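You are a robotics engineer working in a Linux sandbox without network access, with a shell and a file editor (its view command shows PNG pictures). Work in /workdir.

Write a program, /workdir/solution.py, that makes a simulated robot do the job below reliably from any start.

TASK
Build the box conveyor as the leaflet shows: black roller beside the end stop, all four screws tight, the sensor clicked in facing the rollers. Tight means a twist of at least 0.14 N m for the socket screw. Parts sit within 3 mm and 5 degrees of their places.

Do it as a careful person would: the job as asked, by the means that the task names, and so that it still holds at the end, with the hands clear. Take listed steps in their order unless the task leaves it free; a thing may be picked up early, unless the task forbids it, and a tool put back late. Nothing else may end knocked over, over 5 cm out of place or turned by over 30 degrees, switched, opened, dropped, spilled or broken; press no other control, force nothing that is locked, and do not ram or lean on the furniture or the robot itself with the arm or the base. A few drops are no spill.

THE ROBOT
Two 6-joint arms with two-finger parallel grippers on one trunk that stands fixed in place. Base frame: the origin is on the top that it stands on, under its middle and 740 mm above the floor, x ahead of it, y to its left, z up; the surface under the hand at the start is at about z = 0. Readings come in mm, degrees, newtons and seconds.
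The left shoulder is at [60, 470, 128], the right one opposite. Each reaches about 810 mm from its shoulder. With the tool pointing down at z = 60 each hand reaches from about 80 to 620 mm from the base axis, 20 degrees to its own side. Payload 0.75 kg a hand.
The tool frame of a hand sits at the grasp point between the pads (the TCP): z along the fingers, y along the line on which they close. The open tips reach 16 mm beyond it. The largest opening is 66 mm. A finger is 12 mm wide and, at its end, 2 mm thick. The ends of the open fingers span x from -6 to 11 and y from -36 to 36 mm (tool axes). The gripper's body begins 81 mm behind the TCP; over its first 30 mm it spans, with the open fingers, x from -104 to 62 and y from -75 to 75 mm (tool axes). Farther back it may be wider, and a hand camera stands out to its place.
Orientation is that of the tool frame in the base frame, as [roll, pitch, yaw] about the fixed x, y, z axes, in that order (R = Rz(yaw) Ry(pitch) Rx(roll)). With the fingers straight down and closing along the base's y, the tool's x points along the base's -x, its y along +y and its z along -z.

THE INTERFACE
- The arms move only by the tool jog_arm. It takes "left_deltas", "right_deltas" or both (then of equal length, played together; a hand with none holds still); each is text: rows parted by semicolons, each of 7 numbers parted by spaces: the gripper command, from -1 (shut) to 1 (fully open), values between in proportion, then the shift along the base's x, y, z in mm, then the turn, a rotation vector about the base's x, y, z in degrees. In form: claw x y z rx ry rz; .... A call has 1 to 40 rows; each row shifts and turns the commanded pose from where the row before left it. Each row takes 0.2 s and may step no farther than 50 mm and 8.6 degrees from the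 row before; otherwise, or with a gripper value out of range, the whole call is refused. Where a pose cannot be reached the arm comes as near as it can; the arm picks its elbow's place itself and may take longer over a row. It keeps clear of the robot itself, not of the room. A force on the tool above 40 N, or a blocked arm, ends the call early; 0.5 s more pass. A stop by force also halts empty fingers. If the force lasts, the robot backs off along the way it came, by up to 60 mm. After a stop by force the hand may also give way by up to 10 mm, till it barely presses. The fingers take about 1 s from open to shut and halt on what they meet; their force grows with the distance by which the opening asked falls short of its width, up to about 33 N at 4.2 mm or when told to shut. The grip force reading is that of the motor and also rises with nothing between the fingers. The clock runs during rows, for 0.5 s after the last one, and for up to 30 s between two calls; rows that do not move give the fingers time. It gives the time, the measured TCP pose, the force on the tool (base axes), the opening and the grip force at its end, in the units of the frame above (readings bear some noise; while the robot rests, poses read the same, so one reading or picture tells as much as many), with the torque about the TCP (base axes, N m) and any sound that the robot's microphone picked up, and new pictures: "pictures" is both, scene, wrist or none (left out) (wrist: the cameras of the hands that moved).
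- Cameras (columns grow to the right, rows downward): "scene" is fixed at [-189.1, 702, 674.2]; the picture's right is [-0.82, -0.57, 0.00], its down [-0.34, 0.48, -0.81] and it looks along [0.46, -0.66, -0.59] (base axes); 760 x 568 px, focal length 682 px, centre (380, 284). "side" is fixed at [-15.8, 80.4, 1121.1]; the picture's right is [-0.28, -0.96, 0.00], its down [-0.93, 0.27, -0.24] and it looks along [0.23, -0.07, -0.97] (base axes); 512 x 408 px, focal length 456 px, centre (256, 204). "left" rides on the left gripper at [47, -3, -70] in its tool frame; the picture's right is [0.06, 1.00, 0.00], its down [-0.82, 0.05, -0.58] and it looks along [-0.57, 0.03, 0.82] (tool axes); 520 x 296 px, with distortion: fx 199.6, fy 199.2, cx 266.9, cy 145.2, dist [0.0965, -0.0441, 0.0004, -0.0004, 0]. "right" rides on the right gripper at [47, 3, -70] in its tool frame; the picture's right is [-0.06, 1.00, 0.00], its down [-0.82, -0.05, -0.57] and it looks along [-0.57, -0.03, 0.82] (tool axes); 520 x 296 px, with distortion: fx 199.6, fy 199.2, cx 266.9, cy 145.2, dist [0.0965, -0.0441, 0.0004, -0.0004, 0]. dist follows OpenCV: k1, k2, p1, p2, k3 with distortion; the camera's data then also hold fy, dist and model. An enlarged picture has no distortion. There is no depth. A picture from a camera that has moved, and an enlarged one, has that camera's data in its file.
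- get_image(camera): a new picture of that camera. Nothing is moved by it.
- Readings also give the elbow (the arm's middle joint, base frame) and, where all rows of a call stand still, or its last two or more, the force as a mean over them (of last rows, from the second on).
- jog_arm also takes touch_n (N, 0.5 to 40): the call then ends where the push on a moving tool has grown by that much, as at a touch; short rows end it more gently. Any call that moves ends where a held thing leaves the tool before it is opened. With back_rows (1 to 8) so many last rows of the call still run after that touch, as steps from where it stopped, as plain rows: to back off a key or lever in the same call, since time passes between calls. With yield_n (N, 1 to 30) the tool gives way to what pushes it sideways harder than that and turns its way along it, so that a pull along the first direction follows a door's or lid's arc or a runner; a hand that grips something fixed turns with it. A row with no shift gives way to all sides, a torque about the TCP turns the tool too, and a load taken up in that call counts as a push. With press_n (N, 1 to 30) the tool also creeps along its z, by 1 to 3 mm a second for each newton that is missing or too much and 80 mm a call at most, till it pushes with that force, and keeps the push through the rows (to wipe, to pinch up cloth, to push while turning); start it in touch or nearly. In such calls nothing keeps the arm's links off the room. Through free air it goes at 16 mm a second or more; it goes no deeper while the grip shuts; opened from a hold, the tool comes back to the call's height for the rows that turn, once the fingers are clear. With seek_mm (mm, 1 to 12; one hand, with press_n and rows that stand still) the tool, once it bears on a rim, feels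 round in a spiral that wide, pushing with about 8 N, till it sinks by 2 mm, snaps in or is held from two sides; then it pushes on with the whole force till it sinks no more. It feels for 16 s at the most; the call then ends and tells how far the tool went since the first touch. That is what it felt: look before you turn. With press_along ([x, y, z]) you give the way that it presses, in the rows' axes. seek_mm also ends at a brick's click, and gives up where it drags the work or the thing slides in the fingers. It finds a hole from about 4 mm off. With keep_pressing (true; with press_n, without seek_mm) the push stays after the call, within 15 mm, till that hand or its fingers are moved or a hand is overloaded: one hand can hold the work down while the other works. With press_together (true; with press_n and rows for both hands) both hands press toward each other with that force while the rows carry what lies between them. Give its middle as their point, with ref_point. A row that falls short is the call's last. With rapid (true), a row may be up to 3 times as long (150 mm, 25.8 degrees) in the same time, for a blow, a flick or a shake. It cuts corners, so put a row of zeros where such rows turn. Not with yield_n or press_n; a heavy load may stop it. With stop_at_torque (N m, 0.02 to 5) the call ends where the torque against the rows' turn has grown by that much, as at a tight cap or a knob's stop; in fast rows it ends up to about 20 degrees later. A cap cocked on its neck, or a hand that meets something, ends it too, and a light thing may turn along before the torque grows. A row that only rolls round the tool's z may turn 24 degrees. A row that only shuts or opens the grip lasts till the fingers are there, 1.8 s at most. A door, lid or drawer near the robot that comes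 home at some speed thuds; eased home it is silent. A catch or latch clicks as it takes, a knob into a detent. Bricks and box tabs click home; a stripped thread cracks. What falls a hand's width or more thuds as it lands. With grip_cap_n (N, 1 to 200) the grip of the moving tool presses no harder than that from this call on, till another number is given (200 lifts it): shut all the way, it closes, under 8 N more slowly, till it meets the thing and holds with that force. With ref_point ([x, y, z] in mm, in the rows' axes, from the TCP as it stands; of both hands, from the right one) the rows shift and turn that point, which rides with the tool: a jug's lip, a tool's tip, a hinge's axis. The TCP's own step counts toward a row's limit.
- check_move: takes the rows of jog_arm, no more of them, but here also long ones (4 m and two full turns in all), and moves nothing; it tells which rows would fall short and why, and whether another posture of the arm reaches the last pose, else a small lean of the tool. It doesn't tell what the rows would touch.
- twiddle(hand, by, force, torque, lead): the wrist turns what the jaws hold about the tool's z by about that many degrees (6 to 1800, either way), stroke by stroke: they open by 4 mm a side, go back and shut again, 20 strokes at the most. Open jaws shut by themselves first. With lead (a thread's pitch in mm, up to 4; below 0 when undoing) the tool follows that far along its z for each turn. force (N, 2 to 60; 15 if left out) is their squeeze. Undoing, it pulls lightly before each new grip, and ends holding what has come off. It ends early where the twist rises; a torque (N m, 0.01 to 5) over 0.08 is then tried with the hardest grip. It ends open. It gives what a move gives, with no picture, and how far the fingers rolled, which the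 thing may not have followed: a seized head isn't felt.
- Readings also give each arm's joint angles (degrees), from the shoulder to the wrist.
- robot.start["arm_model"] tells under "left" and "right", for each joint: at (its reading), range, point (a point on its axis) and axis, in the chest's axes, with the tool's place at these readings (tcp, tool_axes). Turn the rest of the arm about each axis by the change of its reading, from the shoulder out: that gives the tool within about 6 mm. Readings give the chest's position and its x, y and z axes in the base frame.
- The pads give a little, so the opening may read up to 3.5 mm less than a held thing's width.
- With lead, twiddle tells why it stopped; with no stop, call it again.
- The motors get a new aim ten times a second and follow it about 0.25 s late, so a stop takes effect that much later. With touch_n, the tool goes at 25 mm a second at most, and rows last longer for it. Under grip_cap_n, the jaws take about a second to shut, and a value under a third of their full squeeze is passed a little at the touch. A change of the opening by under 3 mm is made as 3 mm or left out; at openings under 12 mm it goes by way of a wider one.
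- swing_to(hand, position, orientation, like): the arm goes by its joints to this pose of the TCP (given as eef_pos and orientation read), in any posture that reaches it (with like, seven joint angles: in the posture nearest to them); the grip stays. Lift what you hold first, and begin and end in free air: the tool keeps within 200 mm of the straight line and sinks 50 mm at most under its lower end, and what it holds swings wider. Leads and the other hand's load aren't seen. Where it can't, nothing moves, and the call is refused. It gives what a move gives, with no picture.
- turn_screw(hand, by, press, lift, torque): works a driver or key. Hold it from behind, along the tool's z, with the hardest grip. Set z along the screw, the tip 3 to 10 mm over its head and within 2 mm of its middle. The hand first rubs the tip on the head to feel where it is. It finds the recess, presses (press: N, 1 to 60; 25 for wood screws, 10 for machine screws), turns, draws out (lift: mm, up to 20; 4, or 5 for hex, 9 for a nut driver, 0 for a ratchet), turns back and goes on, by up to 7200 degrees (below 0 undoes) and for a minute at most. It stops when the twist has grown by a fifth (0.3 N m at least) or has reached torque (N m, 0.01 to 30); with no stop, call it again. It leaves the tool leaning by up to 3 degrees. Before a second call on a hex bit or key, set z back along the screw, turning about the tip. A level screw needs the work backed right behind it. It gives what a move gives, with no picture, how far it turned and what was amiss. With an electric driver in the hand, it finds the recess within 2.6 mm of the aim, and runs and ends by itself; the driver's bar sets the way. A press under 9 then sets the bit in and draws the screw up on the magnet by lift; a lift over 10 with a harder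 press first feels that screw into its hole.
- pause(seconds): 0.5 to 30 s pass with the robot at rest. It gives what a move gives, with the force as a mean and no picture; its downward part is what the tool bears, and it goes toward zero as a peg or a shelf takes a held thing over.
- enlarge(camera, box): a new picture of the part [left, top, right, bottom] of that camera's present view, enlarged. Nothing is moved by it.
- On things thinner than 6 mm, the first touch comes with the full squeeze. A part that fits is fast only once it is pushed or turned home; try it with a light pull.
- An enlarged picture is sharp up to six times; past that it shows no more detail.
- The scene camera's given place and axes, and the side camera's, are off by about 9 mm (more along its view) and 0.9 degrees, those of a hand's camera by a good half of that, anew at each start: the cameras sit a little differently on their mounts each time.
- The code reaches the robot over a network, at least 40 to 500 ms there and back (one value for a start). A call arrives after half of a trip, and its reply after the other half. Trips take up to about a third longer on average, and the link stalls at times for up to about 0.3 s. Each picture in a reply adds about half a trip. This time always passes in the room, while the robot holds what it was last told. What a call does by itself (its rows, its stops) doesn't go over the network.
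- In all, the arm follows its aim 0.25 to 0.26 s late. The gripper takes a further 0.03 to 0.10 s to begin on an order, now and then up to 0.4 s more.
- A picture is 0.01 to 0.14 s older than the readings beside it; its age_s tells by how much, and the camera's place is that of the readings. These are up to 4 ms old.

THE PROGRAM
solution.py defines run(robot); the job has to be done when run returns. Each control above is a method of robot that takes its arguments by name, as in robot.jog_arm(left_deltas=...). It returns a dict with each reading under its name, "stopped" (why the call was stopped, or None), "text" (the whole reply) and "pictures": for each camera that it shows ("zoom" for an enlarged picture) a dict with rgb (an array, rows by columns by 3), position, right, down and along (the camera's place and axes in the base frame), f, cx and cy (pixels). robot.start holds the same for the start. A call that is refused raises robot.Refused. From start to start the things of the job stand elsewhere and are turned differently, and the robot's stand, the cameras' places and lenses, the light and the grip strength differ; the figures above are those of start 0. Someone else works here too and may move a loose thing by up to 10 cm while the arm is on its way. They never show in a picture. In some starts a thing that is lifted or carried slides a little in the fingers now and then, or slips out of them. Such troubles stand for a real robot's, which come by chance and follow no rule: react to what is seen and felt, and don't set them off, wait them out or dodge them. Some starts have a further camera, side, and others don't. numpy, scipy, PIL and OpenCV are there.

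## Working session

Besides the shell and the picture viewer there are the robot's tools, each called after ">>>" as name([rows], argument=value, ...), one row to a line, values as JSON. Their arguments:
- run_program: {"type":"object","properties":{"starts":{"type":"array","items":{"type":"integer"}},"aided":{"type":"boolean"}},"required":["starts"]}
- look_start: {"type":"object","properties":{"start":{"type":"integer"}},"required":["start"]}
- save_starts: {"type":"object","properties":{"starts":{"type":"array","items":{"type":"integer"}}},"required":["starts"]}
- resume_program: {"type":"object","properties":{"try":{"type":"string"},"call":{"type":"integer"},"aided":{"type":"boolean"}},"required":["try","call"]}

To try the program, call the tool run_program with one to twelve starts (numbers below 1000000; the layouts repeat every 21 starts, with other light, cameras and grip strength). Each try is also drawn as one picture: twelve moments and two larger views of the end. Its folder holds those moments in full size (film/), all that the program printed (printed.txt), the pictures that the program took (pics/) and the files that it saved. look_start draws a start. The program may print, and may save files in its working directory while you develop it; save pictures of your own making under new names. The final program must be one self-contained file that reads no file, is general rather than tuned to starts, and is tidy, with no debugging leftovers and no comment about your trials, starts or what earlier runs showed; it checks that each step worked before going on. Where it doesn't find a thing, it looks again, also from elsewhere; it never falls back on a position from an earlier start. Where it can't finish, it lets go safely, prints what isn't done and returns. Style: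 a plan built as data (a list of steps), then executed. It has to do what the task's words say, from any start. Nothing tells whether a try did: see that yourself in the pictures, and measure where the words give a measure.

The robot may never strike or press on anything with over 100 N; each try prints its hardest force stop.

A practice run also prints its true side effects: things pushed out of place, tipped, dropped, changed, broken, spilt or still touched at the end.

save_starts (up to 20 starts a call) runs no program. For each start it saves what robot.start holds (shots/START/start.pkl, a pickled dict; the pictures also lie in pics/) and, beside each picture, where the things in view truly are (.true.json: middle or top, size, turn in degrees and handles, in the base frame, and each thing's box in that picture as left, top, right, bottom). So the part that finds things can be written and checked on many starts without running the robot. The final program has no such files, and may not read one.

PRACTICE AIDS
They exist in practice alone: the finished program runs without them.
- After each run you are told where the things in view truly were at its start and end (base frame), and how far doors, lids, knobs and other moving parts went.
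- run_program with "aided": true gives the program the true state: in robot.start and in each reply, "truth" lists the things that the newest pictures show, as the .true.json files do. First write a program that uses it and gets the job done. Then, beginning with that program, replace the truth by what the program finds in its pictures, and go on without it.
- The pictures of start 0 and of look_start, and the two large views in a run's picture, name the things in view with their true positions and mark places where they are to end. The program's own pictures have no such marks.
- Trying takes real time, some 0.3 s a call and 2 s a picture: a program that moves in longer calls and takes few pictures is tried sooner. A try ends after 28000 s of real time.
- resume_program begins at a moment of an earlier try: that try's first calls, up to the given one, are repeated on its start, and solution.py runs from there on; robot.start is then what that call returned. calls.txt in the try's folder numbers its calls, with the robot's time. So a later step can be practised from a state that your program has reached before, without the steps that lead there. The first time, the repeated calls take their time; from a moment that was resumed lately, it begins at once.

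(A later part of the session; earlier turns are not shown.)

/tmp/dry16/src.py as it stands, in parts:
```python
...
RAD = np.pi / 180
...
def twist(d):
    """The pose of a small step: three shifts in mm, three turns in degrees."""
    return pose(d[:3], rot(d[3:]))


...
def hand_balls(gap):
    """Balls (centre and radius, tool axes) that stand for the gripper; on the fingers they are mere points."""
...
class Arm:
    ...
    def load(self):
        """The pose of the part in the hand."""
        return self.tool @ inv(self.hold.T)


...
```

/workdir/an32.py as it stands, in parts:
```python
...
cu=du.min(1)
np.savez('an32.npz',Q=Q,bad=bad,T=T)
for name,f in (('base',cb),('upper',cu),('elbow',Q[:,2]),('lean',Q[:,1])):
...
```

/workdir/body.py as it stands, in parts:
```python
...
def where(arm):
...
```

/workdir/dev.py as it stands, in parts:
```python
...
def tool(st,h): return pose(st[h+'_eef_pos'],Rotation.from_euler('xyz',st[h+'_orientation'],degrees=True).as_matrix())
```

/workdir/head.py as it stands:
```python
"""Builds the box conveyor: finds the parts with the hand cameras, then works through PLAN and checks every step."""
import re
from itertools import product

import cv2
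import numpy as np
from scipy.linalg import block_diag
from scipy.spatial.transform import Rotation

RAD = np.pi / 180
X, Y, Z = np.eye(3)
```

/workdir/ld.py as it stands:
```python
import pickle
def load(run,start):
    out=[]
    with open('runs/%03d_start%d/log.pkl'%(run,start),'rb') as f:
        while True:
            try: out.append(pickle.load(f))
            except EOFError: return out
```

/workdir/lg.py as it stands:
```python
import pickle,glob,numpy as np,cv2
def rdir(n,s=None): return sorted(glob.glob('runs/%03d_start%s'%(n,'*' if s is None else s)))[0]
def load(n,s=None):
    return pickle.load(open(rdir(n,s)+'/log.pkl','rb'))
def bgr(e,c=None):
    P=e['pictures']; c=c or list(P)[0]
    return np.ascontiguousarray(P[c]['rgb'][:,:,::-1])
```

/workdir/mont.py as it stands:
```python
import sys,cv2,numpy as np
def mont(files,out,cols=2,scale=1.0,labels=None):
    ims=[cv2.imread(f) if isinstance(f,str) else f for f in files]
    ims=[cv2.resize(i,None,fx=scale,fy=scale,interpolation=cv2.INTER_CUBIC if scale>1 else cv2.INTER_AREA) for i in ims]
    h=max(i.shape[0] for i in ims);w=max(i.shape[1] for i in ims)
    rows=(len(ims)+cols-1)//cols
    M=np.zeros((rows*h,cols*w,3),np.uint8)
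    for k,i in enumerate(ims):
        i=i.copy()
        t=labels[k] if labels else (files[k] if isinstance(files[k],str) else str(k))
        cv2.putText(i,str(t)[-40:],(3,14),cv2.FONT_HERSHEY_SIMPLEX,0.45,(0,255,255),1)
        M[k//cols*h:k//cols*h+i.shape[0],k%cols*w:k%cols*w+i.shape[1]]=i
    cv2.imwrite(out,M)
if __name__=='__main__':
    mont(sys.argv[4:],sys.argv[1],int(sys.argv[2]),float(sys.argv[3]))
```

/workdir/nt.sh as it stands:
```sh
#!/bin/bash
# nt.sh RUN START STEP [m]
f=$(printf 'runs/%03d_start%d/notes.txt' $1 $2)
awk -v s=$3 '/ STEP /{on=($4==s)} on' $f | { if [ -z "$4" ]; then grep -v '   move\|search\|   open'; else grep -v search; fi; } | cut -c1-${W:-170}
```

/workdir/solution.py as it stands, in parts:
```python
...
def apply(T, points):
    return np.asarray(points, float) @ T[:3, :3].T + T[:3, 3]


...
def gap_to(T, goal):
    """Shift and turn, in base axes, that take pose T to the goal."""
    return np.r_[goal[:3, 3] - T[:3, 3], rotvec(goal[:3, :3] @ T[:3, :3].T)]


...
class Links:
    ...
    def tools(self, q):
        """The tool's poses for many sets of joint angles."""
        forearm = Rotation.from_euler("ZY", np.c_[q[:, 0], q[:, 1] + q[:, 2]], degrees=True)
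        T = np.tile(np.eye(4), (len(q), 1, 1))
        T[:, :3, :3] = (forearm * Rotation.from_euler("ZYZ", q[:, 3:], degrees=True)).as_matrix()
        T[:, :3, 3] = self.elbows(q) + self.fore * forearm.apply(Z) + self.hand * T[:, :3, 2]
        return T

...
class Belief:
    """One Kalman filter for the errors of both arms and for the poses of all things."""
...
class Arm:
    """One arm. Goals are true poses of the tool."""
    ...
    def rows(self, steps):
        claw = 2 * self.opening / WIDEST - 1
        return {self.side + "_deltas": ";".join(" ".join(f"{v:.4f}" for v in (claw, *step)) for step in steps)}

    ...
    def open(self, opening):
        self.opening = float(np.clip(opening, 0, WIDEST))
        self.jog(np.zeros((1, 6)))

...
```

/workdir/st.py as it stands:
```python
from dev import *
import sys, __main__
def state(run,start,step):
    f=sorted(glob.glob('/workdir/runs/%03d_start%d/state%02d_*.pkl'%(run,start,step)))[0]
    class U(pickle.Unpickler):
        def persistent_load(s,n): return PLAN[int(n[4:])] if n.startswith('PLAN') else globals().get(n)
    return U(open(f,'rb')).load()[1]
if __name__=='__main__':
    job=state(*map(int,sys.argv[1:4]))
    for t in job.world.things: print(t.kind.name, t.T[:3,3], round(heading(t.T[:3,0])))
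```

View /workdir/o.png

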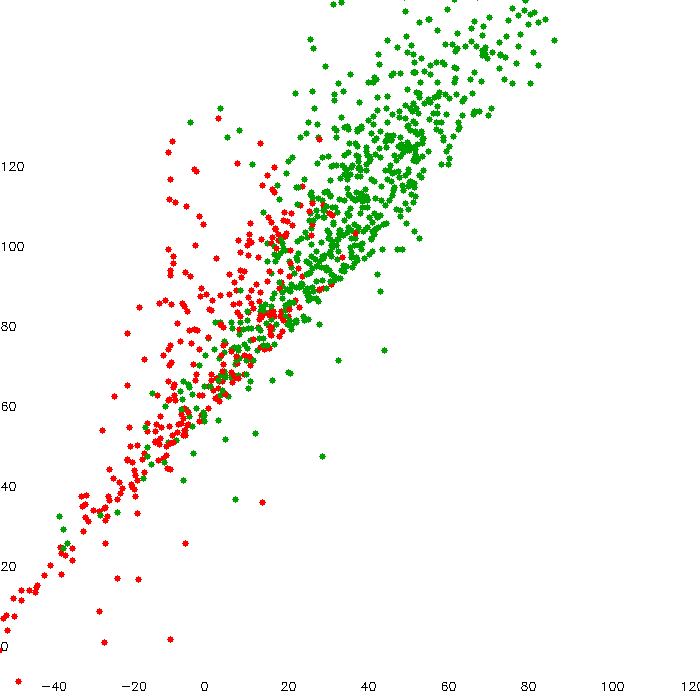

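```bash
cd /workdir && cat > an33.py <<'E'
from dev import *
d=np.load('an32.npz'); Q,bad,T=d['Q'],d['bad'],d['T']
S=np.array([60,-470,128.])
P=np.array(list(product(range(-100,61,10),range(-80,81,10),range(-200,21,10))),float)
C=P@np.swapaxes(T[:,:3,:3],1,2)+T[:,None,:3,3]
rad=np.hypot(C[...,0]-S[0],C[...,1]-S[1]).astype(np.float32); Zc=C[...,2].astype(np.float32); del C
left=np.ones(len(bad),bool)
for it in range(7):
    best=(0,)
    for top in (0,30,60,80,100,128,160,400):
        D=np.hypot(rad,np.maximum(Zc-top,0))[left]; b=np.where(bad[left],1,-4)
        o=np.argsort(D,0); cs=np.cumsum(b[o],0); k=cs.argmax(0); g=cs.max(0); j=g.argmax()
        if g[j]>best[0]: best=(g[j],top,j,D[o[k[j],j],j])
    g,top,j,r=best; hit=np.hypot(rad[:,j],np.maximum(Zc[:,j]-top,0))<=r
    print(g,'top',top,P[j],'r',r,'bad',(hit&left&bad).sum(),'good',(hit&left&~bad).sum()); left&=~hit
    print('  remaining bad',(left&bad).sum())
E
python3 an33.py
```

```text
193 top 30 [-10.   0. -70.] r 171.71376 bad 229 good 9
  remaining bad 87
18 top 30 [ 0. 10.  0.] r 130.62686 bad 22 good 1
  remaining bad 65
15 top 30 [ -10.    0. -150.] r 198.36855 bad 15 good 0
  remaining bad 50
10 top 0 [  0.  40. -70.] r 163.6043 bad 10 good 0
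  remaining bad 40
7 top 60 [ 10. -30.   0.] r 108.7819 bad 7 good 0
  remaining bad 33
5 top 0 [-100.  -30.  -90.] r 125.58088 bad 5 good 0
  remaining bad 28
5 top 0 [   0.  -60. -110.] r 161.0185 bad 5 good 0
  remaining bad 23
```

```bash
cd /workdir && cat > an34.py <<'E'
from dev import *
from scipy.optimize import minimize
d=np.load('an32.npz'); Q,bad,T=d['Q'],d['bad'],d['T']
S=np.array([60,-470,0.])
def feat(p,mode):
    zs=np.linspace(16,-200,19)
    C=T[:,None,:3,3]+zs[None,:,None]*T[:,None,:3,2]+p[9]*T[:,None,:3,0]-S
    r=np.interp(-zs,[-16,20,70,130,200],p[:5])
    if mode=='box':
        q=np.abs(C-(p[8],0,0))-(p[5],p[6],p[7]); D=np.linalg.norm(np.maximum(q,0),axis=-1)+np.minimum(q.max(-1),0)
    else:
        q=np.stack([np.hypot(C[...,0]-p[8],C[...,1])-p[5],C[...,2]-p[7]],-1); D=np.linalg.norm(np.maximum(q,0),axis=-1)+np.minimum(q.max(-1),0)
    return (D-r).min(1)
for mode in('box','cyl'):
    f=lambda p: np.logaddexp(0,np.where(bad,1,-1)*feat(p,mode)/3).sum()
    r=minimize(f,[20,40,80,90,80,90,90,60,0,0.],method='Powell'); x=feat(r.x,mode)
    print(mode,r.fun,r.x,((x<0)!=bad).sum())
    w=np.flatnonzero(((x<0)!=bad)&(np.abs(x)>5))
    for k in w[:25]: print('  ',bad[k],round(x[k]),Q[k].round(),(T[k,:3,3]-S).round())
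E
python3 an34.py
```

```text
box 237.4132051796145 [-39.7   72.72  86.29 118.24  80.    48.37  53.42  79.93   7.5   -5.69] 88
   True 17 [ 52.   6. 138. -56.  70. -85.] [221.  30.  70.]
   True 7 [-36. -33. 145. -34. 105. -20.] [-59. -90. 142.]
   False -16 [-30. -10. 150. -54.  59. 121.] [  44. -185.   55.]
   False -11 [ 67. -23. 150. -31.  39. -86.] [130. 137.  49.]
   False -13 [-11.  -1. 132. -23.  98. -57.] [ 64. -90. 118.]
   True 6 [  2. -19. 150.  16.  32. -71.] [190.  36.  33.]
   False -12 [ 28. -19. 152.  18.  26. -52.] [161. 117.  30.]
   True 6 [  41.  -35.  151.  -49.   60. -118.] [187. -10. 101.]
   True 9 [ 27.   2. 140. -37.  83. 120.] [129. -69.  81.]
   True 6 [   6.   -4.  148.  -49.   31. -129.] [212. -55.  14.]
   False -15 [  11.  -13.  152.   60.   63. -133.] [ 89. 175.  74.]
   True 8 [ 83. -34. 139.  12.  77. -97.] [-26. 117. 108.]
   True 30 [   6.  -33.  146.  -50.   86. -158.] [  90. -144.  144.]
   True 6 [  72.   23.  137.  -51.   66. -102.] [180.  93.  10.]
   False -8 [  58.  -32.  136.   -8.   85. -117.] [ 74.  70. 121.]
   True 10 [  0.  -7. 148.  28.  21. 140.] [222.  35.  15.]
   False -9 [  6. -32. 138.  16.  83. 110.] [ 91.  65. 115.]
   False -7 [ 12. -34. 142.  25.  87. -85.] [ 47.  97. 111.]
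   True 5 [  64.   -4.  141.   20.   63. -121.] [ -0. 136.  34.]
   False -16 [ 26.  -3. 146.  41.  61. -41.] [ 55. 155.  38.]
   True 11 [ -25.   11.  129.   13.   82. -124.] [129.  -9.  54.]
   False -7 [ 41. -20. 148.   3.  40.  28.] [126. 119.  36.]
   True 11 [ 31. -34. 150.  43. 100.  81.] [-63. 120. 137.]
   False -10 [ 59.  -6. 149. -54.  36.   4.] [179. 115.  23.]
   True 8 [ 86. -19. 143.  28.  70. -13.] [-81. 120.  76.]
cyl 182.6059483843154 [  4.99 128.3  148.   178.31  80.    20.91  90.    39.04  -1.5   -5.48] 72
   False -5 [ -39.  -18.  152.   55.   60. -107.] [188.  31.  71.]
   True 11 [-34.  -3. 143. -45.  50. -92.] [  89. -189.   36.]
   True 26 [ 52.   6. 138. -56.  70. -85.] [221.  30.  70.]
   True 7 [-36. -33. 145. -34. 105. -20.] [-59. -90. 142.]
   False -7 [-30. -10. 150. -54.  59. 121.] [  44. -185.   55.]
   False -6 [ 67. -23. 150. -31.  39. -86.] [130. 137.  49.]
   True 8 [ 43. -23. 150.  -9.  26.  91.] [164. 137.  54.]
   True 6 [ 27.   2. 140. -37.  83. 120.] [129. -69.  81.]
   True 5 [ 69. -18. 135. -15.  82.  82.] [89. 83. 98.]
   False -8 [  11.  -13.  152.   60.   63. -133.] [ 89. 175.  74.]
   True 6 [ 83. -34. 139.  12.  77. -97.] [-26. 117. 108.]
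   True 26 [   6.  -33.  146.  -50.   86. -158.] [  90. -144.  144.]
   True 5 [  72.   23.  137.  -51.   66. -102.] [180.  93.  10.]
   False -13 [-13.   6. 142.  37.  68. 146.] [126.  87.  37.]
   False -6 [ 26.  -3. 146.  41.  61. -41.] [ 55. 155.  38.]
   False -5 [  63.   -5.  149.   39.   23. -144.] [ 51. 209.   6.]
   True 6 [ 86. -19. 143.  28.  70. -13.] [-81. 120.  76.]
   False -10 [  3. -15. 152.  55.  62. -59.] [110. 151.  67.]
   False -5 [ 14. -16. 146.  39.  89. 103.] [ 18. 134. 109.]
   True 11 [ 11. -11. 146. -41.  45. 134.] [194. -57.  42.]
   False -7 [-31. -31. 137.  -1.  83. 153.] [ 84. -57. 110.]
   False -6 [ 67. -32. 151.  46.  64.  41.] [-76. 154.  88.]
   True 12 [ 52. -11. 145. -47.  55. 152.] [193.  52.  59.]
   True 15 [ 30.   8. 138.  48.  66.  89.] [ 62. 194.  44.]
   True 9 [ -39.  -24.  146.   38.   92. -126.] [111.  69. 118.]
```

```bash
cd /workdir && cat pv.py | head -20; python3 pv.py 31 38 2 700 906 909 941 945
```

```text
# pv.py RUN START cols width calls... : montage of logged pictures
import sys, cv2, numpy as np
from ld import load
L=load(int(sys.argv[1]),int(sys.argv[2])); cols,w=int(sys.argv[3]),int(sys.argv[4]); H=int(w*0.62)
def im(i):
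    p=list(L[i][2]['pictures'].values())[0]; a=cv2.imdecode(p['rgb'],1)[:,:,::-1]
    s=min(w/a.shape[1],H/a.shape[0]); a=cv2.resize(a,None,fx=s,fy=s); a=np.pad(a,((0,H-a.shape[0]),(0,w-a.shape[1]),(0,0)))
    return cv2.putText(a.copy(),str(i),(4,16),0,.5,(0,0,255),1)
ims=[im(int(i)) for i in sys.argv[5:]]
while len(ims)%cols: ims.append(ims[0]*0)
cv2.imwrite('o.png',np.vstack([np.hstack(ims[k:k+cols]) for k in range(0,len(ims),cols)]))
```

View /workdir/o.png

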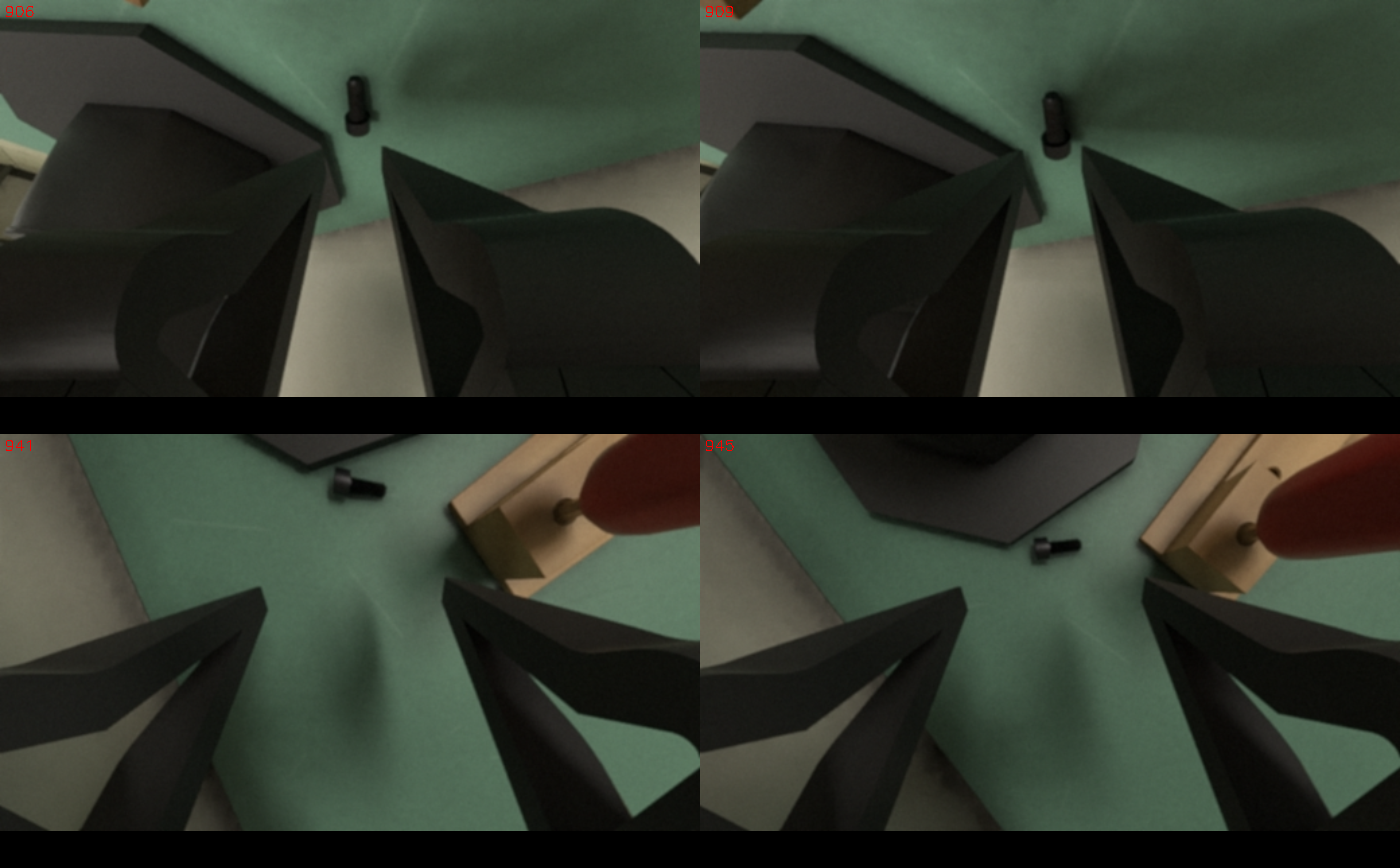

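View /workdir/runs/031_start38/film.png

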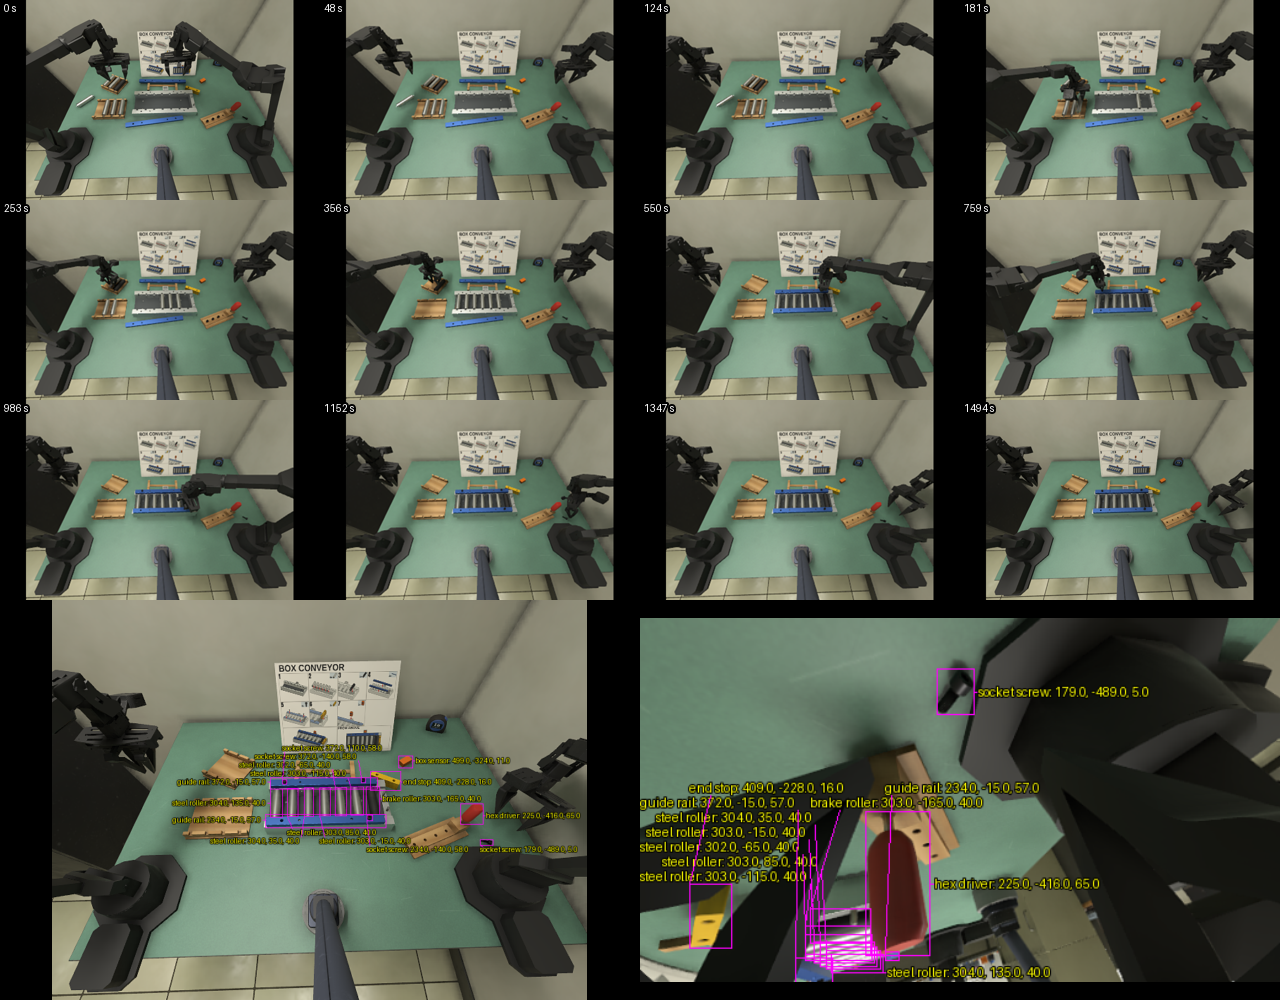

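```bash
cd /workdir && cat > an35.py <<'E'
from dev import *
from scipy.optimize import minimize
import sys
d=np.load('an32.npz'); Q,bad,T=d['Q'],d['bad'],d['T']
S=np.array([60,-470,0.]); rng=np.random.default_rng(0)
def feat(p,nh,nb,sw):
    H=p[:4*nh].reshape(nh,4); B=np.r_[p[4*nh:4*nh+3],0,p[4*nh+3:]].reshape(nb,4)
    C=H[:,:3]@np.swapaxes(T[:,:3,:3],1,2)+T[:,None,:3,3]-S
    c,s=np.cos(Q[:,0]*RAD)[:,None],np.sin(Q[:,0]*RAD)[:,None]
    Cs=np.stack([c*C[...,0]+s*C[...,1],c*C[...,1]-s*C[...,0],C[...,2]],-1)
    D=np.hstack([np.linalg.norm((Cs if k>=sw else C)-B[k,:3],axis=-1)-B[k,3]-H[:,3] for k in range(nb)])
    return -np.log(np.exp(-D/1.5).sum(1)+1e-300)*1.5
for nh,nb,sw in ((1,1,1),(2,1,1),(3,1,1),(4,1,1),(6,1,1),(4,2,2),(4,2,1)):
    best=None
    for t in range(4):
        p=np.r_[np.c_[rng.normal(size=(nh,2))*20,np.linspace(-70,0,nh) if nh<3 else np.linspace(0,-130,nh),np.full(nh,150.)].ravel(),0,0,30,np.tile([0,0,100,-50.],nb-1)]
        f=lambda p: np.logaddexp(0,np.where(bad,1,-1)*feat(p,nh,nb,sw)/2).sum()
        r=minimize(f,p,method='BFGS',options=dict(maxiter=300))
        if best is None or r.fun<best.fun: best=r
    x=feat(best.x,nh,nb,sw); print(nh,nb,sw,round(best.fun),((x<0)!=bad).sum(),'worst bad at',np.sort(x[bad])[-6:].round(), 'good at',np.sort(x[~bad])[:4].round()); print(best.x[:4*nh].reshape(nh,4).round(),best.x[4*nh:].round())
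E
python3 an35.py
```

```text
1 1 1 405 101 worst bad at [16. 16. 20. 21. 23. 31.] good at [-29. -24. -19. -16.]
[[ -6.   1. -71. 187.]] [-1. -2. 21.]
2 1 1 218 74 worst bad at [10. 12. 14. 21. 22. 25.] good at [-13. -13. -11.  -9.]
[[  -8.   -1. -137.  205.]
 [  -1.    2.  -32.  161.]] [-2. -2. 25.]
3 1 1 190 60 worst bad at [11. 11. 13. 20. 23. 25.] good at [-14. -14.  -9.  -9.]
[[  -2.   -2.  -24.  158.]
 [   9.   25.  -82.  168.]
 [ -11.   -5. -142.  208.]] [-4. -1. 23.]
4 1 1 148 54 worst bad at [ 6.  7. 10. 12. 13. 26.] good at [-13. -11.  -7.  -7.]
[[  -1.   -1.  -22.  155.]
 [   7.   19.  -88.  173.]
 [   2.  -53. -106.  154.]
 [ -65.    1. -123.  162.]] [-2. -0. 23.]
6 1 1 130 51 worst bad at [ 6.  6.  8. 12. 13. 26.] good at [-14.  -6.  -5.  -5.]
[[   4.  -19.  -17.  143.]
 [  -1.   19.  -14.  142.]
 [   7.   18.  -91.  174.]
 [   1.  -55. -109.  154.]
 [  -3.  -15. -104.  150.]
 [ -65.    1. -123.  162.]] [-2. -1. 23.]
4 2 2 158 56 worst bad at [ 6.  9.  9. 16. 23. 25.] good at [-13. -11. -11.  -6.]
[[   1.   21.  -12.  141.]
 [   2.  -18.  -17.  144.]
 [  -9.    2. -131.  204.]
 [  15. -132.  -62.   74.]] [  -2.   -2.   22.   27.   -6.  207. -123.]
4 2 1 126 52 worst bad at [ 7.  7.  9.  9. 11. 12.] good at [-14.  -9.  -8.  -7.]
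[[  -0.   -2.  -15.  150.]
 [ -65.    0. -119.  161.]
 [   5.  -55. -102.  151.]
 [   8.   20.  -85.  171.]] [  1.   1.  20.  -2.  -9. 179. -89.]
```

```bash
cd /workdir && cat > an36.py <<'E'
from dev import *
d=np.load('an32.npz'); Q,bad,T=d['Q'],d['bad'],d['T']
balls=hand_balls(28); C=balls[:,:3]@np.swapaxes(T[:,:3,:3],1,2)+T[:,None,:3,3]
for z in (10,22,35):
    D=np.linalg.norm(C-(60,-470,z),axis=-1)-balls[:,3]; f=D.min(1)
    print(z,[(a,'%d/%d'%(bad[(f>=a)&(f<a+5)].sum(),((f>=a)&(f<a+5)).sum())) for a in range(100,170,5)])
H=np.array([(4,-19,-17,143),(-1,19,-14,142),(7,18,-91,174),(1,-55,-109,154),(-65,1,-123,162)])
H=np.array([(2,-19,-15,143),(2,19,-15,143),(5,18,-90,174),(3,-55,-107,154),(-65,0,-122,162)])
C=H[:,:3]@np.swapaxes(T[:,:3,:3],1,2)+T[:,None,:3,3]
f=(np.linalg.norm(C-(58,-470,22),axis=-1)-H[:,3]).min(1)
print([(a,'%d/%d'%(bad[(f>=a)&(f<a+2)].sum(),((f>=a)&(f<a+2)).sum())) for a in range(-16,28,2)])
E
python3 an36.py
```

```text
10 [(100, '27/28'), (105, '29/32'), (110, '24/26'), (115, '45/53'), (120, '31/39'), (125, '16/30'), (130, '16/55'), (135, '9/52'), (140, '6/53'), (145, '5/62'), (150, '0/58'), (155, '0/45'), (160, '1/39'), (165, '0/49')]
22 [(100, '27/31'), (105, '31/34'), (110, '44/49'), (115, '27/38'), (120, '22/49'), (125, '9/46'), (130, '8/52'), (135, '4/58'), (140, '3/65'), (145, '0/47'), (150, '1/38'), (155, '0/45'), (160, '0/50'), (165, '0/36')]
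35 [(100, '41/47'), (105, '41/49'), (110, '25/41'), (115, '22/46'), (120, '4/44'), (125, '8/54'), (130, '5/61'), (135, '0/60'), (140, '1/43'), (145, '0/49'), (150, '0/33'), (155, '0/53'), (160, '0/34'), (165, '0/39')]
[(-16, '20/20'), (-14, '12/13'), (-12, '19/19'), (-10, '8/8'), (-8, '22/24'), (-6, '9/12'), (-4, '15/22'), (-2, '13/21'), (0, '12/22'), (2, '9/28'), (4, '3/19'), (6, '4/22'), (8, '0/28'), (10, '0/19'), (12, '2/26'), (14, '0/18'), (16, '0/24'), (18, '0/28'), (20, '0/19'), (22, '0/17'), (24, '0/16'), (26, '1/22')]
```

```bash
cd /workdir && grep -n "STEP" runs/031_start32/notes.txt | tail -8; ./nt.sh 31 32 17 m | head -70; python3 st.py 31 32 17
```

```text
557:774 942s STEP 15 set screw 3
654:884 1078s STEP 16 tighten screw 3
724:1031 1218s STEP 17 set screw 4
833:1157 1397s STEP 18 tighten screw 4
905:1287 1536s STEP 19 seat the end stop
931:1320 1568s STEP 20 set the sensor
1004:1406 1678s STEP 21 click in the sensor
1017:1422 1696s STEP 22 take the hands away
1031 1218s STEP 17 set screw 4
1032 1221s    open r 66.00 gap 66.1
1035 1231s    move r tool 186.3 -559.5 81.5 miss -0.6 -0.3 1.6 F 0 0 8 
1037 1231s   confirm True screw 186.3 -559.7 8.2 err -10.7 0.3 3.2 fits scr:0.80/129/1.0
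1037 1231s  rake right 186.3 -559.7 8.2 way -23.3 -11.6 truth [197.0, -560.0, 5.0, 81]
1038 1233s    open r 0 gap 0.0
1040 1236s    move r tool 185.4 -553.4 70.0 miss -1.0 1.9 -0.6 F 1 2 4 
1041 1237s    move r tool 186.0 -554.8 41.8 miss -0.3 0.5 1.3 F 1 -0 8 
1042 1238s    move r tool 186.3 -555.2 39.7 miss -0.2 0.1 -0.9 F -0 0 9 
1043 1240s    move r tool 186.7 -552.7 21.2 miss 0.3 2.6 1.6 F 1 0 15 
1044 1242s    move r tool 162.9 -564.7 20.6 miss -0.2 2.2 0.9 F -2 9 -2 
1045 1244s    move r tool 162.2 -565.6 70.6 miss -0.9 1.3 -0.0 F 1 0 -10 
1046 1246s    open r 66.00 gap 65.8
1047 1246s !! set screw 4: the right hand cannot get there
1048 1247s    move r tool 161.2 -565.8 116.9 miss -0.2 0.3 0.2 F 0 -2 -9 
1048 1247s  plan right screw 174.7 -565.5 5.7 cost 51 tilt 10 hold -8 0 15 0 99 0 open 28 spot 355 -378 6
1049 1251s    open r 28 gap 27.8
1051 1254s    move r tool 160.5 -573.4 64.3 miss 0.6 0.7 0.7 F -2 -1 8 
1053 1254s   confirm True screw 179.5 -568.4 5.6 err -10.5 0.6 0.6 fits scr:0.84/121/0.9
1053 1254s  plan right screw 179.5 -568.4 5.6 cost 43 tilt 10 hold 12 0 15 -0 -99 -0 open 28 spot 407 -398 6
1054 1256s    open r 28 gap 27.8
1055 1256s !! set screw 4: the right hand cannot get there
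1056 1258s    move r tool 159.8 -572.8 110.2 miss -0.5 0.2 1.4 F -0 -2 -9 
1056 1258s  plan right screw 179.5 -568.4 5.6 cost 47 tilt 10 hold 12 0 15 -0 -99 -0 open 28 spot 103 -128 6
1057 1261s    open r 66.00 gap 65.8
1059 1268s    move r tool 179.6 -567.0 81.1 miss 0.2 1.4 4.1 F -1 -1 6 
1061 1268s   confirm True screw 179.4 -567.9 5.9 err -10.6 1.1 0.9 fits scr:0.78/111/1.0
1061 1268s  rake right 179.4 -567.9 5.9 way 12.7 -14.0 truth [190.0, -569.0, 5.0, 81]
1062 1270s    open r 0 gap 0.0
1064 1274s    move r tool 162.3 -565.1 68.1 miss -0.2 0.1 -1.8 F 2 -0 6 
1065 1275s    move r tool 163.0 -564.8 38.9 miss 0.5 0.4 -0.9 F -0 -1 8 
1066 1276s    move r tool 163.3 -564.4 39.4 miss 0.9 0.8 -0.4 F 2 0 -11 
1067 1276s    move r tool 163.5 -564.4 39.7 miss 1.0 0.8 -0.1 F 1 1 -11 
1068 1277s    move r tool 162.3 -565.3 39.9 miss -0.2 -0.1 0.1 F -6 8 -3 
1069 1279s    move r tool 163.1 -562.9 21.2 miss 0.6 2.3 2.3 F -4 4 28 
1070 1281s !! set screw 4: the right arm was stopped: stopped in row 7 (right hand): the force on the tool passed its limit at 40 N (the readings are from after the stop)
1071 1282s    open r 26 gap 23.8
1072 1284s    move r tool 169.4 -565.4 69.4 miss -1.8 0.3 -0.4 F 1 1 -11 
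1072 1284s  plan right screw 179.4 -567.9 5.9 cost 44 tilt 10 hold 12 0 15 -0 -99 -0 open 28 spot 349 -412 6
1073 1287s    open r 66.00 gap 66.1
1075 1289s !! set screw 4: the right arm was stopped: out of reach
1076 1291s    move r tool 170.1 -565.7 115.1 miss -0.9 1.5 -0.7 F 1 -1 -10 
1076 1291s  plan right screw 179.4 -567.9 5.9 cost 47 tilt 10 hold 12 0 13 -0 -99 -0 open 28 spot 375 -405 6
1077 1293s    open r 66.00 gap 66.1
1079 1301s    move r tool 180.2 -567.6 79.3 miss 0.8 0.4 1.9 F 1 2 8 
1081 1301s   confirm True screw 187.5 -580.2 5.7 err -10.5 0.8 0.7 fits scr:0.85/126/1.0
1081 1301s  rake right 187.5 -580.2 5.7 way -13.1 -7.4 truth [198.0, -581.0, 5.0, 81]
1082 1303s    open r 0 gap 0.0
1084 1309s !! set screw 4: the right arm was stopped: stopped in row 26 (right hand): the force on the tool passed its limit at 40 N (the readings are from after the stop
1085 1310s    open r 26 gap 26.1
1086 1312s    move r tool 189.7 -569.0 117.9 miss -1.1 0.4 0.3 F 2 0 -10 
1086 1312s  plan right screw 187.5 -580.2 5.7 cost 21 tilt 10 hold 12 0 13 -0 -99 -0 open 21 spot 415 -402 6
1087 1315s    open r 66.00 gap 66.1
1089 1322s    move r tool 190.7 -577.6 77.3 miss 3.1 2.7 0.1 F -1 -2 8 
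1091 1322s   confirm True screw 187.5 -580.0 5.7 err -10.5 1.0 0.7 fits scr:0.83/130/1.0
1091 1322s  rake right 187.5 -580.0 5.7 way -28.8 -10.5 truth [198.0, -581.0, 5.0, 81]
1092 1324s    open r 0 gap 0.0
1094 1327s    move r tool 191.7 -579.3 72.6 miss 4.2 4.3 0.4 F -5 9 -4 
1095 1329s    move r tool 191.8 -578.6 42.6 miss 4.1 5.0 0.4 F 2 -2 8 
1096 1330s    move r tool 187.7 -583.6 41.6 miss 0.0 -0.1 -0.5 F -4 7 1 
1097 1332s    move r tool 191.9 -591.2 26.5 miss 4.4 -7.7 5.7 F -1 -4 26 
1098 1334s    move r tool 159.7 -593.9 21.7 miss 0.8 0.1 0.6 F 6 -8 -6 
1099 1336s    move r tool 159.5 -595.0 72.3 miss 0.6 -1.0 0.1 F 1 0 -10 
1100 1337s    open r 66.00 gap 66.1
1102 1339s    move r tool 173.4 -585.1 77.9 miss 0.3 0.1 0.7 F 7 -9 3 
1104 1339s   confirm True screw 186.8 -581.5 5.6 err -10.2 0.5 0.6 fits scr:0.85/107/1.0
1104 1339s  plan right screw 186.8 -581.5 5.6 cost 24 tilt 10 hold -8 0 13 0 99 0 open 28 spot 106 -182 6
1105 1343s    open r 28 gap 28.1
1107 1344s    move r tool 179.7 -590.7 63.1 miss 0.2 1.1 0.8 F -6 8 -3 
1109 1344s   confirm True screw 186.2 -581.4 5.6 err -10.8 0.6 0.6 fits scr:0.82/126/1.0
frame [247.68 -65.88  -0.01] -91
end stop [ 419.38 -321.15   15.99] 158
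sensor [ 333.94 -313.15   12.47] 81
screw holder [ 245.91 -469.66   -0.56] -102
rail rest [444.53 -79.65   0.31] 87
roller rest [239.86 281.22   0.37] 91
roller rest [441.86 227.72   0.6 ] 92
screw [ 186.77 -559.33    8.35] -121
```

View /workdir/runs/031_start32/film.png

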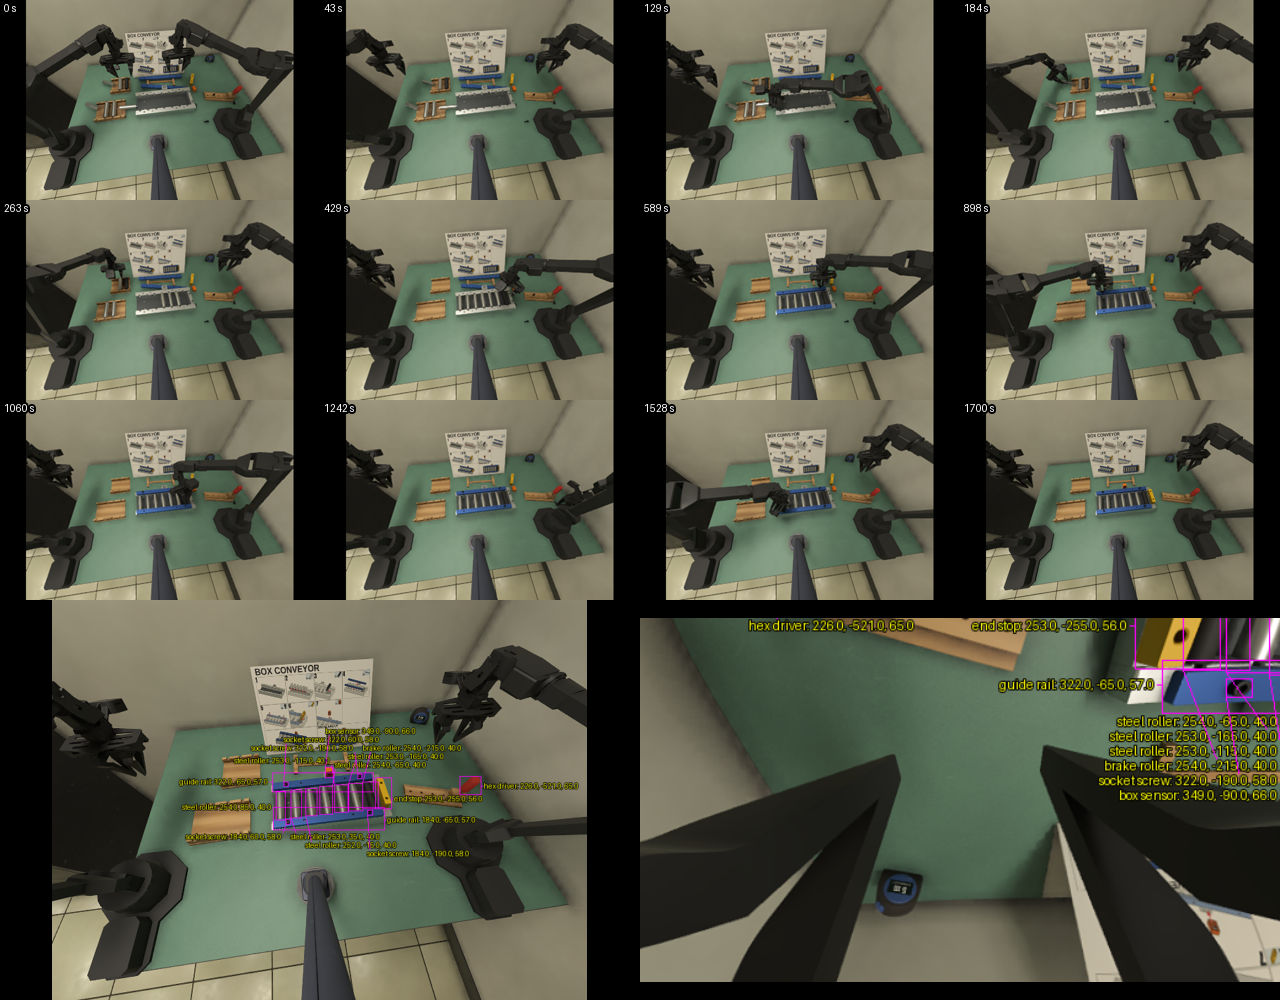

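```bash
cd /workdir && cat src/e_belief.py | sed -n 30,89p; cat > an37.py <<'E'
from dev import *
from scipy.optimize import minimize
d=np.load('an32.npz'); Q,bad,T=d['Q'],d['bad'],d['T']
H=np.array([(2,-19,-15,143),(2,19,-15,143),(5,18,-90,174),(3,-55,-107,154),(-65,0,-122,162)],float)
def F(T,p=np.zeros(6)):
    T=T@twist(p)
    C=H[:,:3]@np.swapaxes(T[:,:3,:3],1,2)+T[:,None,:3,3]
    return (np.linalg.norm(C-(58,-470,22),axis=-1)-H[:,3]).min(1)
for sl in (slice(0,500),slice(500,1000)):
    f=lambda p: np.logaddexp(0,np.where(bad[sl],1,-1)*F(T[sl],p)/2).sum()
    r=minimize(f,np.zeros(6)); print(f(np.zeros(6)),r.fun,r.x)
from ld import load
for s in (38,32):
    L=load(31,s)
    for i,(n,k,r) in enumerate(L):
        if n=='jog_arm' and 'robot\'s body' in r.get('text',''): print(s,i,F(tool(r,'right')[None]),r['right_finger_gap'])
    fs=[(F(tool(r,'right')[None])[0],i) for i,(n,k,r) in enumerate(L) if n=='jog_arm' and 'robot\'s body' not in r.get('text','')]
    print([(round(a),b) for a,b in sorted(fs)[:25]])
E
python3 an37.py
```

```text
    def learn(self, H, information, pull):
        """Takes in a measurement of H times the errors, given in information form."""
        soften = np.linalg.inv(4 * np.eye(6) + information @ spread(0.08, 0.08, 0.08, 0.03, 0.03, 0.03))
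        information, pull, across = soften @ information, soften @ pull, self.cover @ H.T
        gain = across @ np.linalg.inv(np.eye(6) + information @ H @ across)
        for member in self.members:
            member.adjust(gain[self.slots(member)] @ pull)
        self.cover -= gain @ information @ across.T
        self.cover = (self.cover + self.cover.T) / 2


class Calibration:
    """The errors of one arm: a step at each joint, sag, and a part that holds only near the present pose."""

    NEARBY = np.array([0.4, 0.4, 0.4, 0.12, 0.12, 0.12])
    size = 46

    def __init__(self, links, belief):
        self.links, self.belief = links, belief
        sigmas = [np.r_[1.5, 1.5, 1.5, 0.5 + 1.8 * axis] for axis in JOINT_AXES]
        belief.add(self, spread(*np.ravel(sigmas), 1, 1, 1, 1, *self.NEARBY))
        self.x, self.last = np.zeros(self.size), np.eye(4)

    def adjust(self, step):
        self.x += step

    def model(self, reading):
        """The true pose of the tool, and how it depends on the errors (in the tool's axes)."""
        frames, tool = self.links.chain(self.links.joints(reading))
        levers = self.links.levers(frames, tool)[1]
        sag = np.r_[0, self.x[36:40] * levers[1:5], 0]
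        T, before, bent = np.eye(4), np.eye(4), []
        for j, frame in enumerate(frames):
            T = T @ inv(before) @ frame @ turn(*JOINT_AXES[j] * sag[j]) @ twist(self.x[6 * j:6 * j + 6])
            before = frame
            bent.append(T)
        T = T @ inv(before) @ reading @ twist(self.x[40:])
        steps = [adjoint(inv(T) @ frame) for frame in bent]
        return T, np.hstack(steps + [steps[j][:, 3:] @ JOINT_AXES[j][:, None] * levers[j] for j in range(1, 5)] + [np.eye(6)])

    def true(self, reading):
        return self.model(reading)[0]

    def reading_for(self, goal):
        reading = goal
        for _ in range(5):
            reading = reading @ inv(self.true(reading)) @ goal
        return reading

    def offsets(self):
        """About how much each joint's true angle exceeds its reading."""
        return (self.x[:36].reshape(6, 6)[:, 3:] * JOINT_AXES).sum(1)

    def travel(self, reading):
        """Forgets the part that holds only near by, as far as the tool has moved on."""
        way = gap_to(self.last, reading)
        keep = np.exp(-np.linalg.norm(way[:3]) / 200 - np.linalg.norm(way[3:]) / 50)
        self.x[40:] *= keep
        self.belief.fade(self, np.r_[np.ones(40), np.full(6, keep)], spread(*np.zeros(40), *self.NEARBY) * (1 - keep ** 2))
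        self.last = reading
65.31999448259228 61.57394441017675 [-2.05 -1.1   2.2   0.25  0.03 -1.35]
73.18802039875553 65.95631790170604 [ 2.67  1.6   0.8   0.38 -0.26  0.66]
38 912 [-9.65] 21.0
38 923 [-8.92] 21.0
38 927 [6.07] 65.4
38 1049 [23.] 66.0
38 1052 [26.46] 66.0
38 1063 [21.11] 66.0
38 1066 [25.66] 66.0
38 1074 [1.6] 0.0
38 1098 [23.78] 66.0
38 1111 [22.43] 66.0
38 1119 [22.39] 66.0
38 1122 [25.38] 66.0
38 1135 [22.87] 66.0
38 1138 [26.31] 66.0
[(-8, 911), (-7, 922), (-3, 913), (-1, 924), (-1, 914), (1, 936), (1, 1075), (2, 908), (2, 919), (4, 935), (5, 925), (11, 934), (15, 905), (15, 1072), (16, 916), (16, 1069), (18, 1114), (18, 937), (19, 1083), (19, 1058), (19, 1106), (19, 1060), (20, 1130), (20, 1088), (20, 1055)]
32 1075 [18.36] 66.1
[(-11, 1044), (-5, 1043), (4, 1069), (6, 1045), (7, 1042), (7, 1046), (8, 1041), (8, 1065), (8, 1068), (8, 1066), (8, 1067), (11, 1098), (13, 1071), (14, 1070), (15, 1115), (16, 1114), (17, 1064), (17, 1040), (17, 1054), (17, 1051), (19, 1113), (22, 1082), (22, 794), (22, 788), (22, 1038)]
```

```bash
cd /workdir && cat > ex_body.py <<'E'
import pickle
def run(robot):
    rng = np.random.default_rng(int(robot.start['left_eef_pos'][0] * 10) + 5)
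    out = []
    H = np.array([(2,-19,-15,143),(2,19,-15,143),(5,18,-90,174),(3,-55,-107,154),(-65,0,-122,162)],float)
    lo, hi = np.array([-60, -35, 122, -60, 20, -160]), np.array([60, 25, 155, 60, 115, 160])
    for side, gap in (('right', 0), ('right', 45), ('right', 66), ('left', 66), ('left', 20)):
        arm = Arm(robot, side, Belief(), [])
        arm.open(gap)
        def ok(q):
            T = arm.links.tools(q[None])[0]
            f = (np.linalg.norm(apply(T, H[:, :3]) - arm.links.shoulder * (1, 1, 0) - 22 * Z, axis=1) - H[:, 3]).min()
            return 5 < T[2, 3] < 130 and T[2, 2] < -0.55 and -20 < f < 36
        for n in range(200):
            while True:
                q = rng.uniform(lo, hi)
                if ok(q): break
            mid = np.r_[q[0], 15, 105, 0, 60, q[5]]
            poses = [arm.drive.aim, *arm.links.tools(np.array([(arm.q + mid) / 2, mid, (mid + q) / 2, q]))]
            try:
                r = robot.check_move(**arm.rows([gap_to(a, b) for a, b in zip(poses, poses[1:])]))
                out.append((q, r['text'], side, gap))
            except robot.Refused as e:
                pass
    pickle.dump(out, open('out.pkl', 'wb'))
E
(cat head.py; for f in src/*.py; do cat $f; echo; echo; done; cat ex_body.py) > solution.py
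```

```text
(no output)
```

>>> run_program(starts=[32,2])

```text
start 32: the program ran to its end; ended at 56 s after 1005 calls; force stops 0; side effects: none; picture: runs/033_start32/film.png
truly, at the start (base frame, mm): steel roller middle [284.0, 403.0, 18.0], turned -30.0 degrees; steel roller middle [242.0, 306.0, 22.0], turned -89.0 degrees; steel roller middle [243.0, 258.0, 22.0], turned -89.0 degrees; steel roller middle [248.0, 167.0, 18.0], turned -179.0 degrees; steel roller middle [470.0, 319.0, 18.0], turned 151.0 degrees; steel roller middle [445.0, 231.0, 22.0], turned -88.0 degrees; brake roller middle [447.0, 183.0, 22.0], turned -88.0 degrees; guide rail middle [384.0, -92.0, 14.0], turned 80.0 degrees; guide rail middle [479.0, -78.0, 19.0], turned -93.0 degrees; end stop middle [428.0, -319.0, 16.0], turned 68.0 degrees; socket screw middle [205.0, -287.0, 5.0], turned -124.0 degrees; socket screw middle [264.0, -429.0, 18.0], turned -102.0 degrees; socket screw middle [89.0, -318.0, 5.0], turned 150.0 degrees; socket screw middle [197.0, -560.0, 5.0], turned -88.0 degrees; box sensor middle [341.0, -313.0, 11.0], turned -95.0 degrees; rail rest middle [449.0, -77.0, 6.0], turned -93.0 degrees
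truly, at the end (base frame, mm): steel roller middle [284.0, 403.0, 18.0], turned -30.0 degrees; steel roller middle [242.0, 306.0, 22.0], turned -89.0 degrees; steel roller middle [243.0, 258.0, 22.0], turned -89.0 degrees; steel roller middle [248.0, 167.0, 18.0], turned -179.0 degrees; steel roller middle [470.0, 319.0, 18.0], turned 151.0 degrees; steel roller middle [445.0, 231.0, 22.0], turned -88.0 degrees; brake roller middle [447.0, 183.0, 22.0], turned -88.0 degrees; guide rail middle [384.0, -92.0, 14.0], turned 80.0 degrees; guide rail middle [479.0, -78.0, 19.0], turned -93.0 degrees; end stop middle [428.0, -319.0, 16.0], turned 68.0 degrees; socket screw middle [205.0, -287.0, 5.0], turned -124.0 degrees; socket screw middle [264.0, -429.0, 18.0], turned -102.0 degrees; socket screw middle [89.0, -318.0, 5.0], turned 150.0 degrees; socket screw middle [197.0, -560.0, 5.0], turned -88.0 degrees; box sensor middle [341.0, -313.0, 11.0], turned -95.0 degrees; rail rest middle [449.0, -77.0, 6.0], turned -93.0 degrees

start 2: the program ran to its end; ended at 121 s after 1005 calls; force stops 0; side effects: none; picture: runs/033_start2/film.png
truly, at the start (base frame, mm): steel roller middle [442.0, 415.0, 14.0], turned -109.0 degrees; steel roller middle [216.0, 295.0, 22.0], turned -84.0 degrees; steel roller middle [221.0, 247.0, 22.0], turned -84.0 degrees; steel roller middle [226.0, 200.0, 22.0], turned -84.0 degrees; steel roller middle [462.0, 302.0, 22.0], turned -110.0 degrees; steel roller middle [445.0, 257.0, 22.0], turned -110.0 degrees; brake roller middle [429.0, 212.0, 22.0], turned -110.0 degrees; guide rail middle [449.0, -28.0, 19.0], turned -98.0 degrees; guide rail middle [521.0, -34.0, 19.0], turned -92.0 degrees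; end stop middle [469.0, -256.0, 16.0], turned -86.0 degrees; socket screw middle [310.0, -387.0, 18.0], turned -102.0 degrees; socket screw middle [302.0, -424.0, 18.0], turned -102.0 degrees; socket screw middle [199.0, -409.0, 5.0], turned 126.0 degrees; socket screw middle [213.0, -556.0, 5.0], turned 161.0 degrees; box sensor middle [479.0, -429.0, 11.0], turned 168.0 degrees; roller rest middle [218.0, 271.0, 14.0], turned -84.0 degrees
truly, at the end (base frame, mm): steel roller middle [442.0, 415.0, 14.0], turned -109.0 degrees; steel roller middle [216.0, 295.0, 22.0], turned -84.0 degrees; steel roller middle [221.0, 247.0, 22.0], turned -84.0 degrees; steel roller middle [226.0, 200.0, 22.0], turned -84.0 degrees; steel roller middle [462.0, 302.0, 22.0], turned -110.0 degrees; steel roller middle [445.0, 257.0, 22.0], turned -110.0 degrees; brake roller middle [429.0, 212.0, 22.0], turned -110.0 degrees; guide rail middle [449.0, -28.0, 19.0], turned -98.0 degrees; guide rail middle [521.0, -34.0, 19.0], turned -92.0 degrees; end stop middle [469.0, -256.0, 16.0], turned -86.0 degrees; socket screw middle [310.0, -387.0, 18.0], turned -102.0 degrees; socket screw middle [302.0, -424.0, 18.0], turned -102.0 degrees; socket screw middle [199.0, -409.0, 5.0], turned 126.0 degrees; socket screw middle [213.0, -556.0, 5.0], turned 161.0 degrees; box sensor middle [479.0, -429.0, 11.0], turned 168.0 degrees; roller rest middle [218.0, 271.0, 14.0], turned -84.0 degrees
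```

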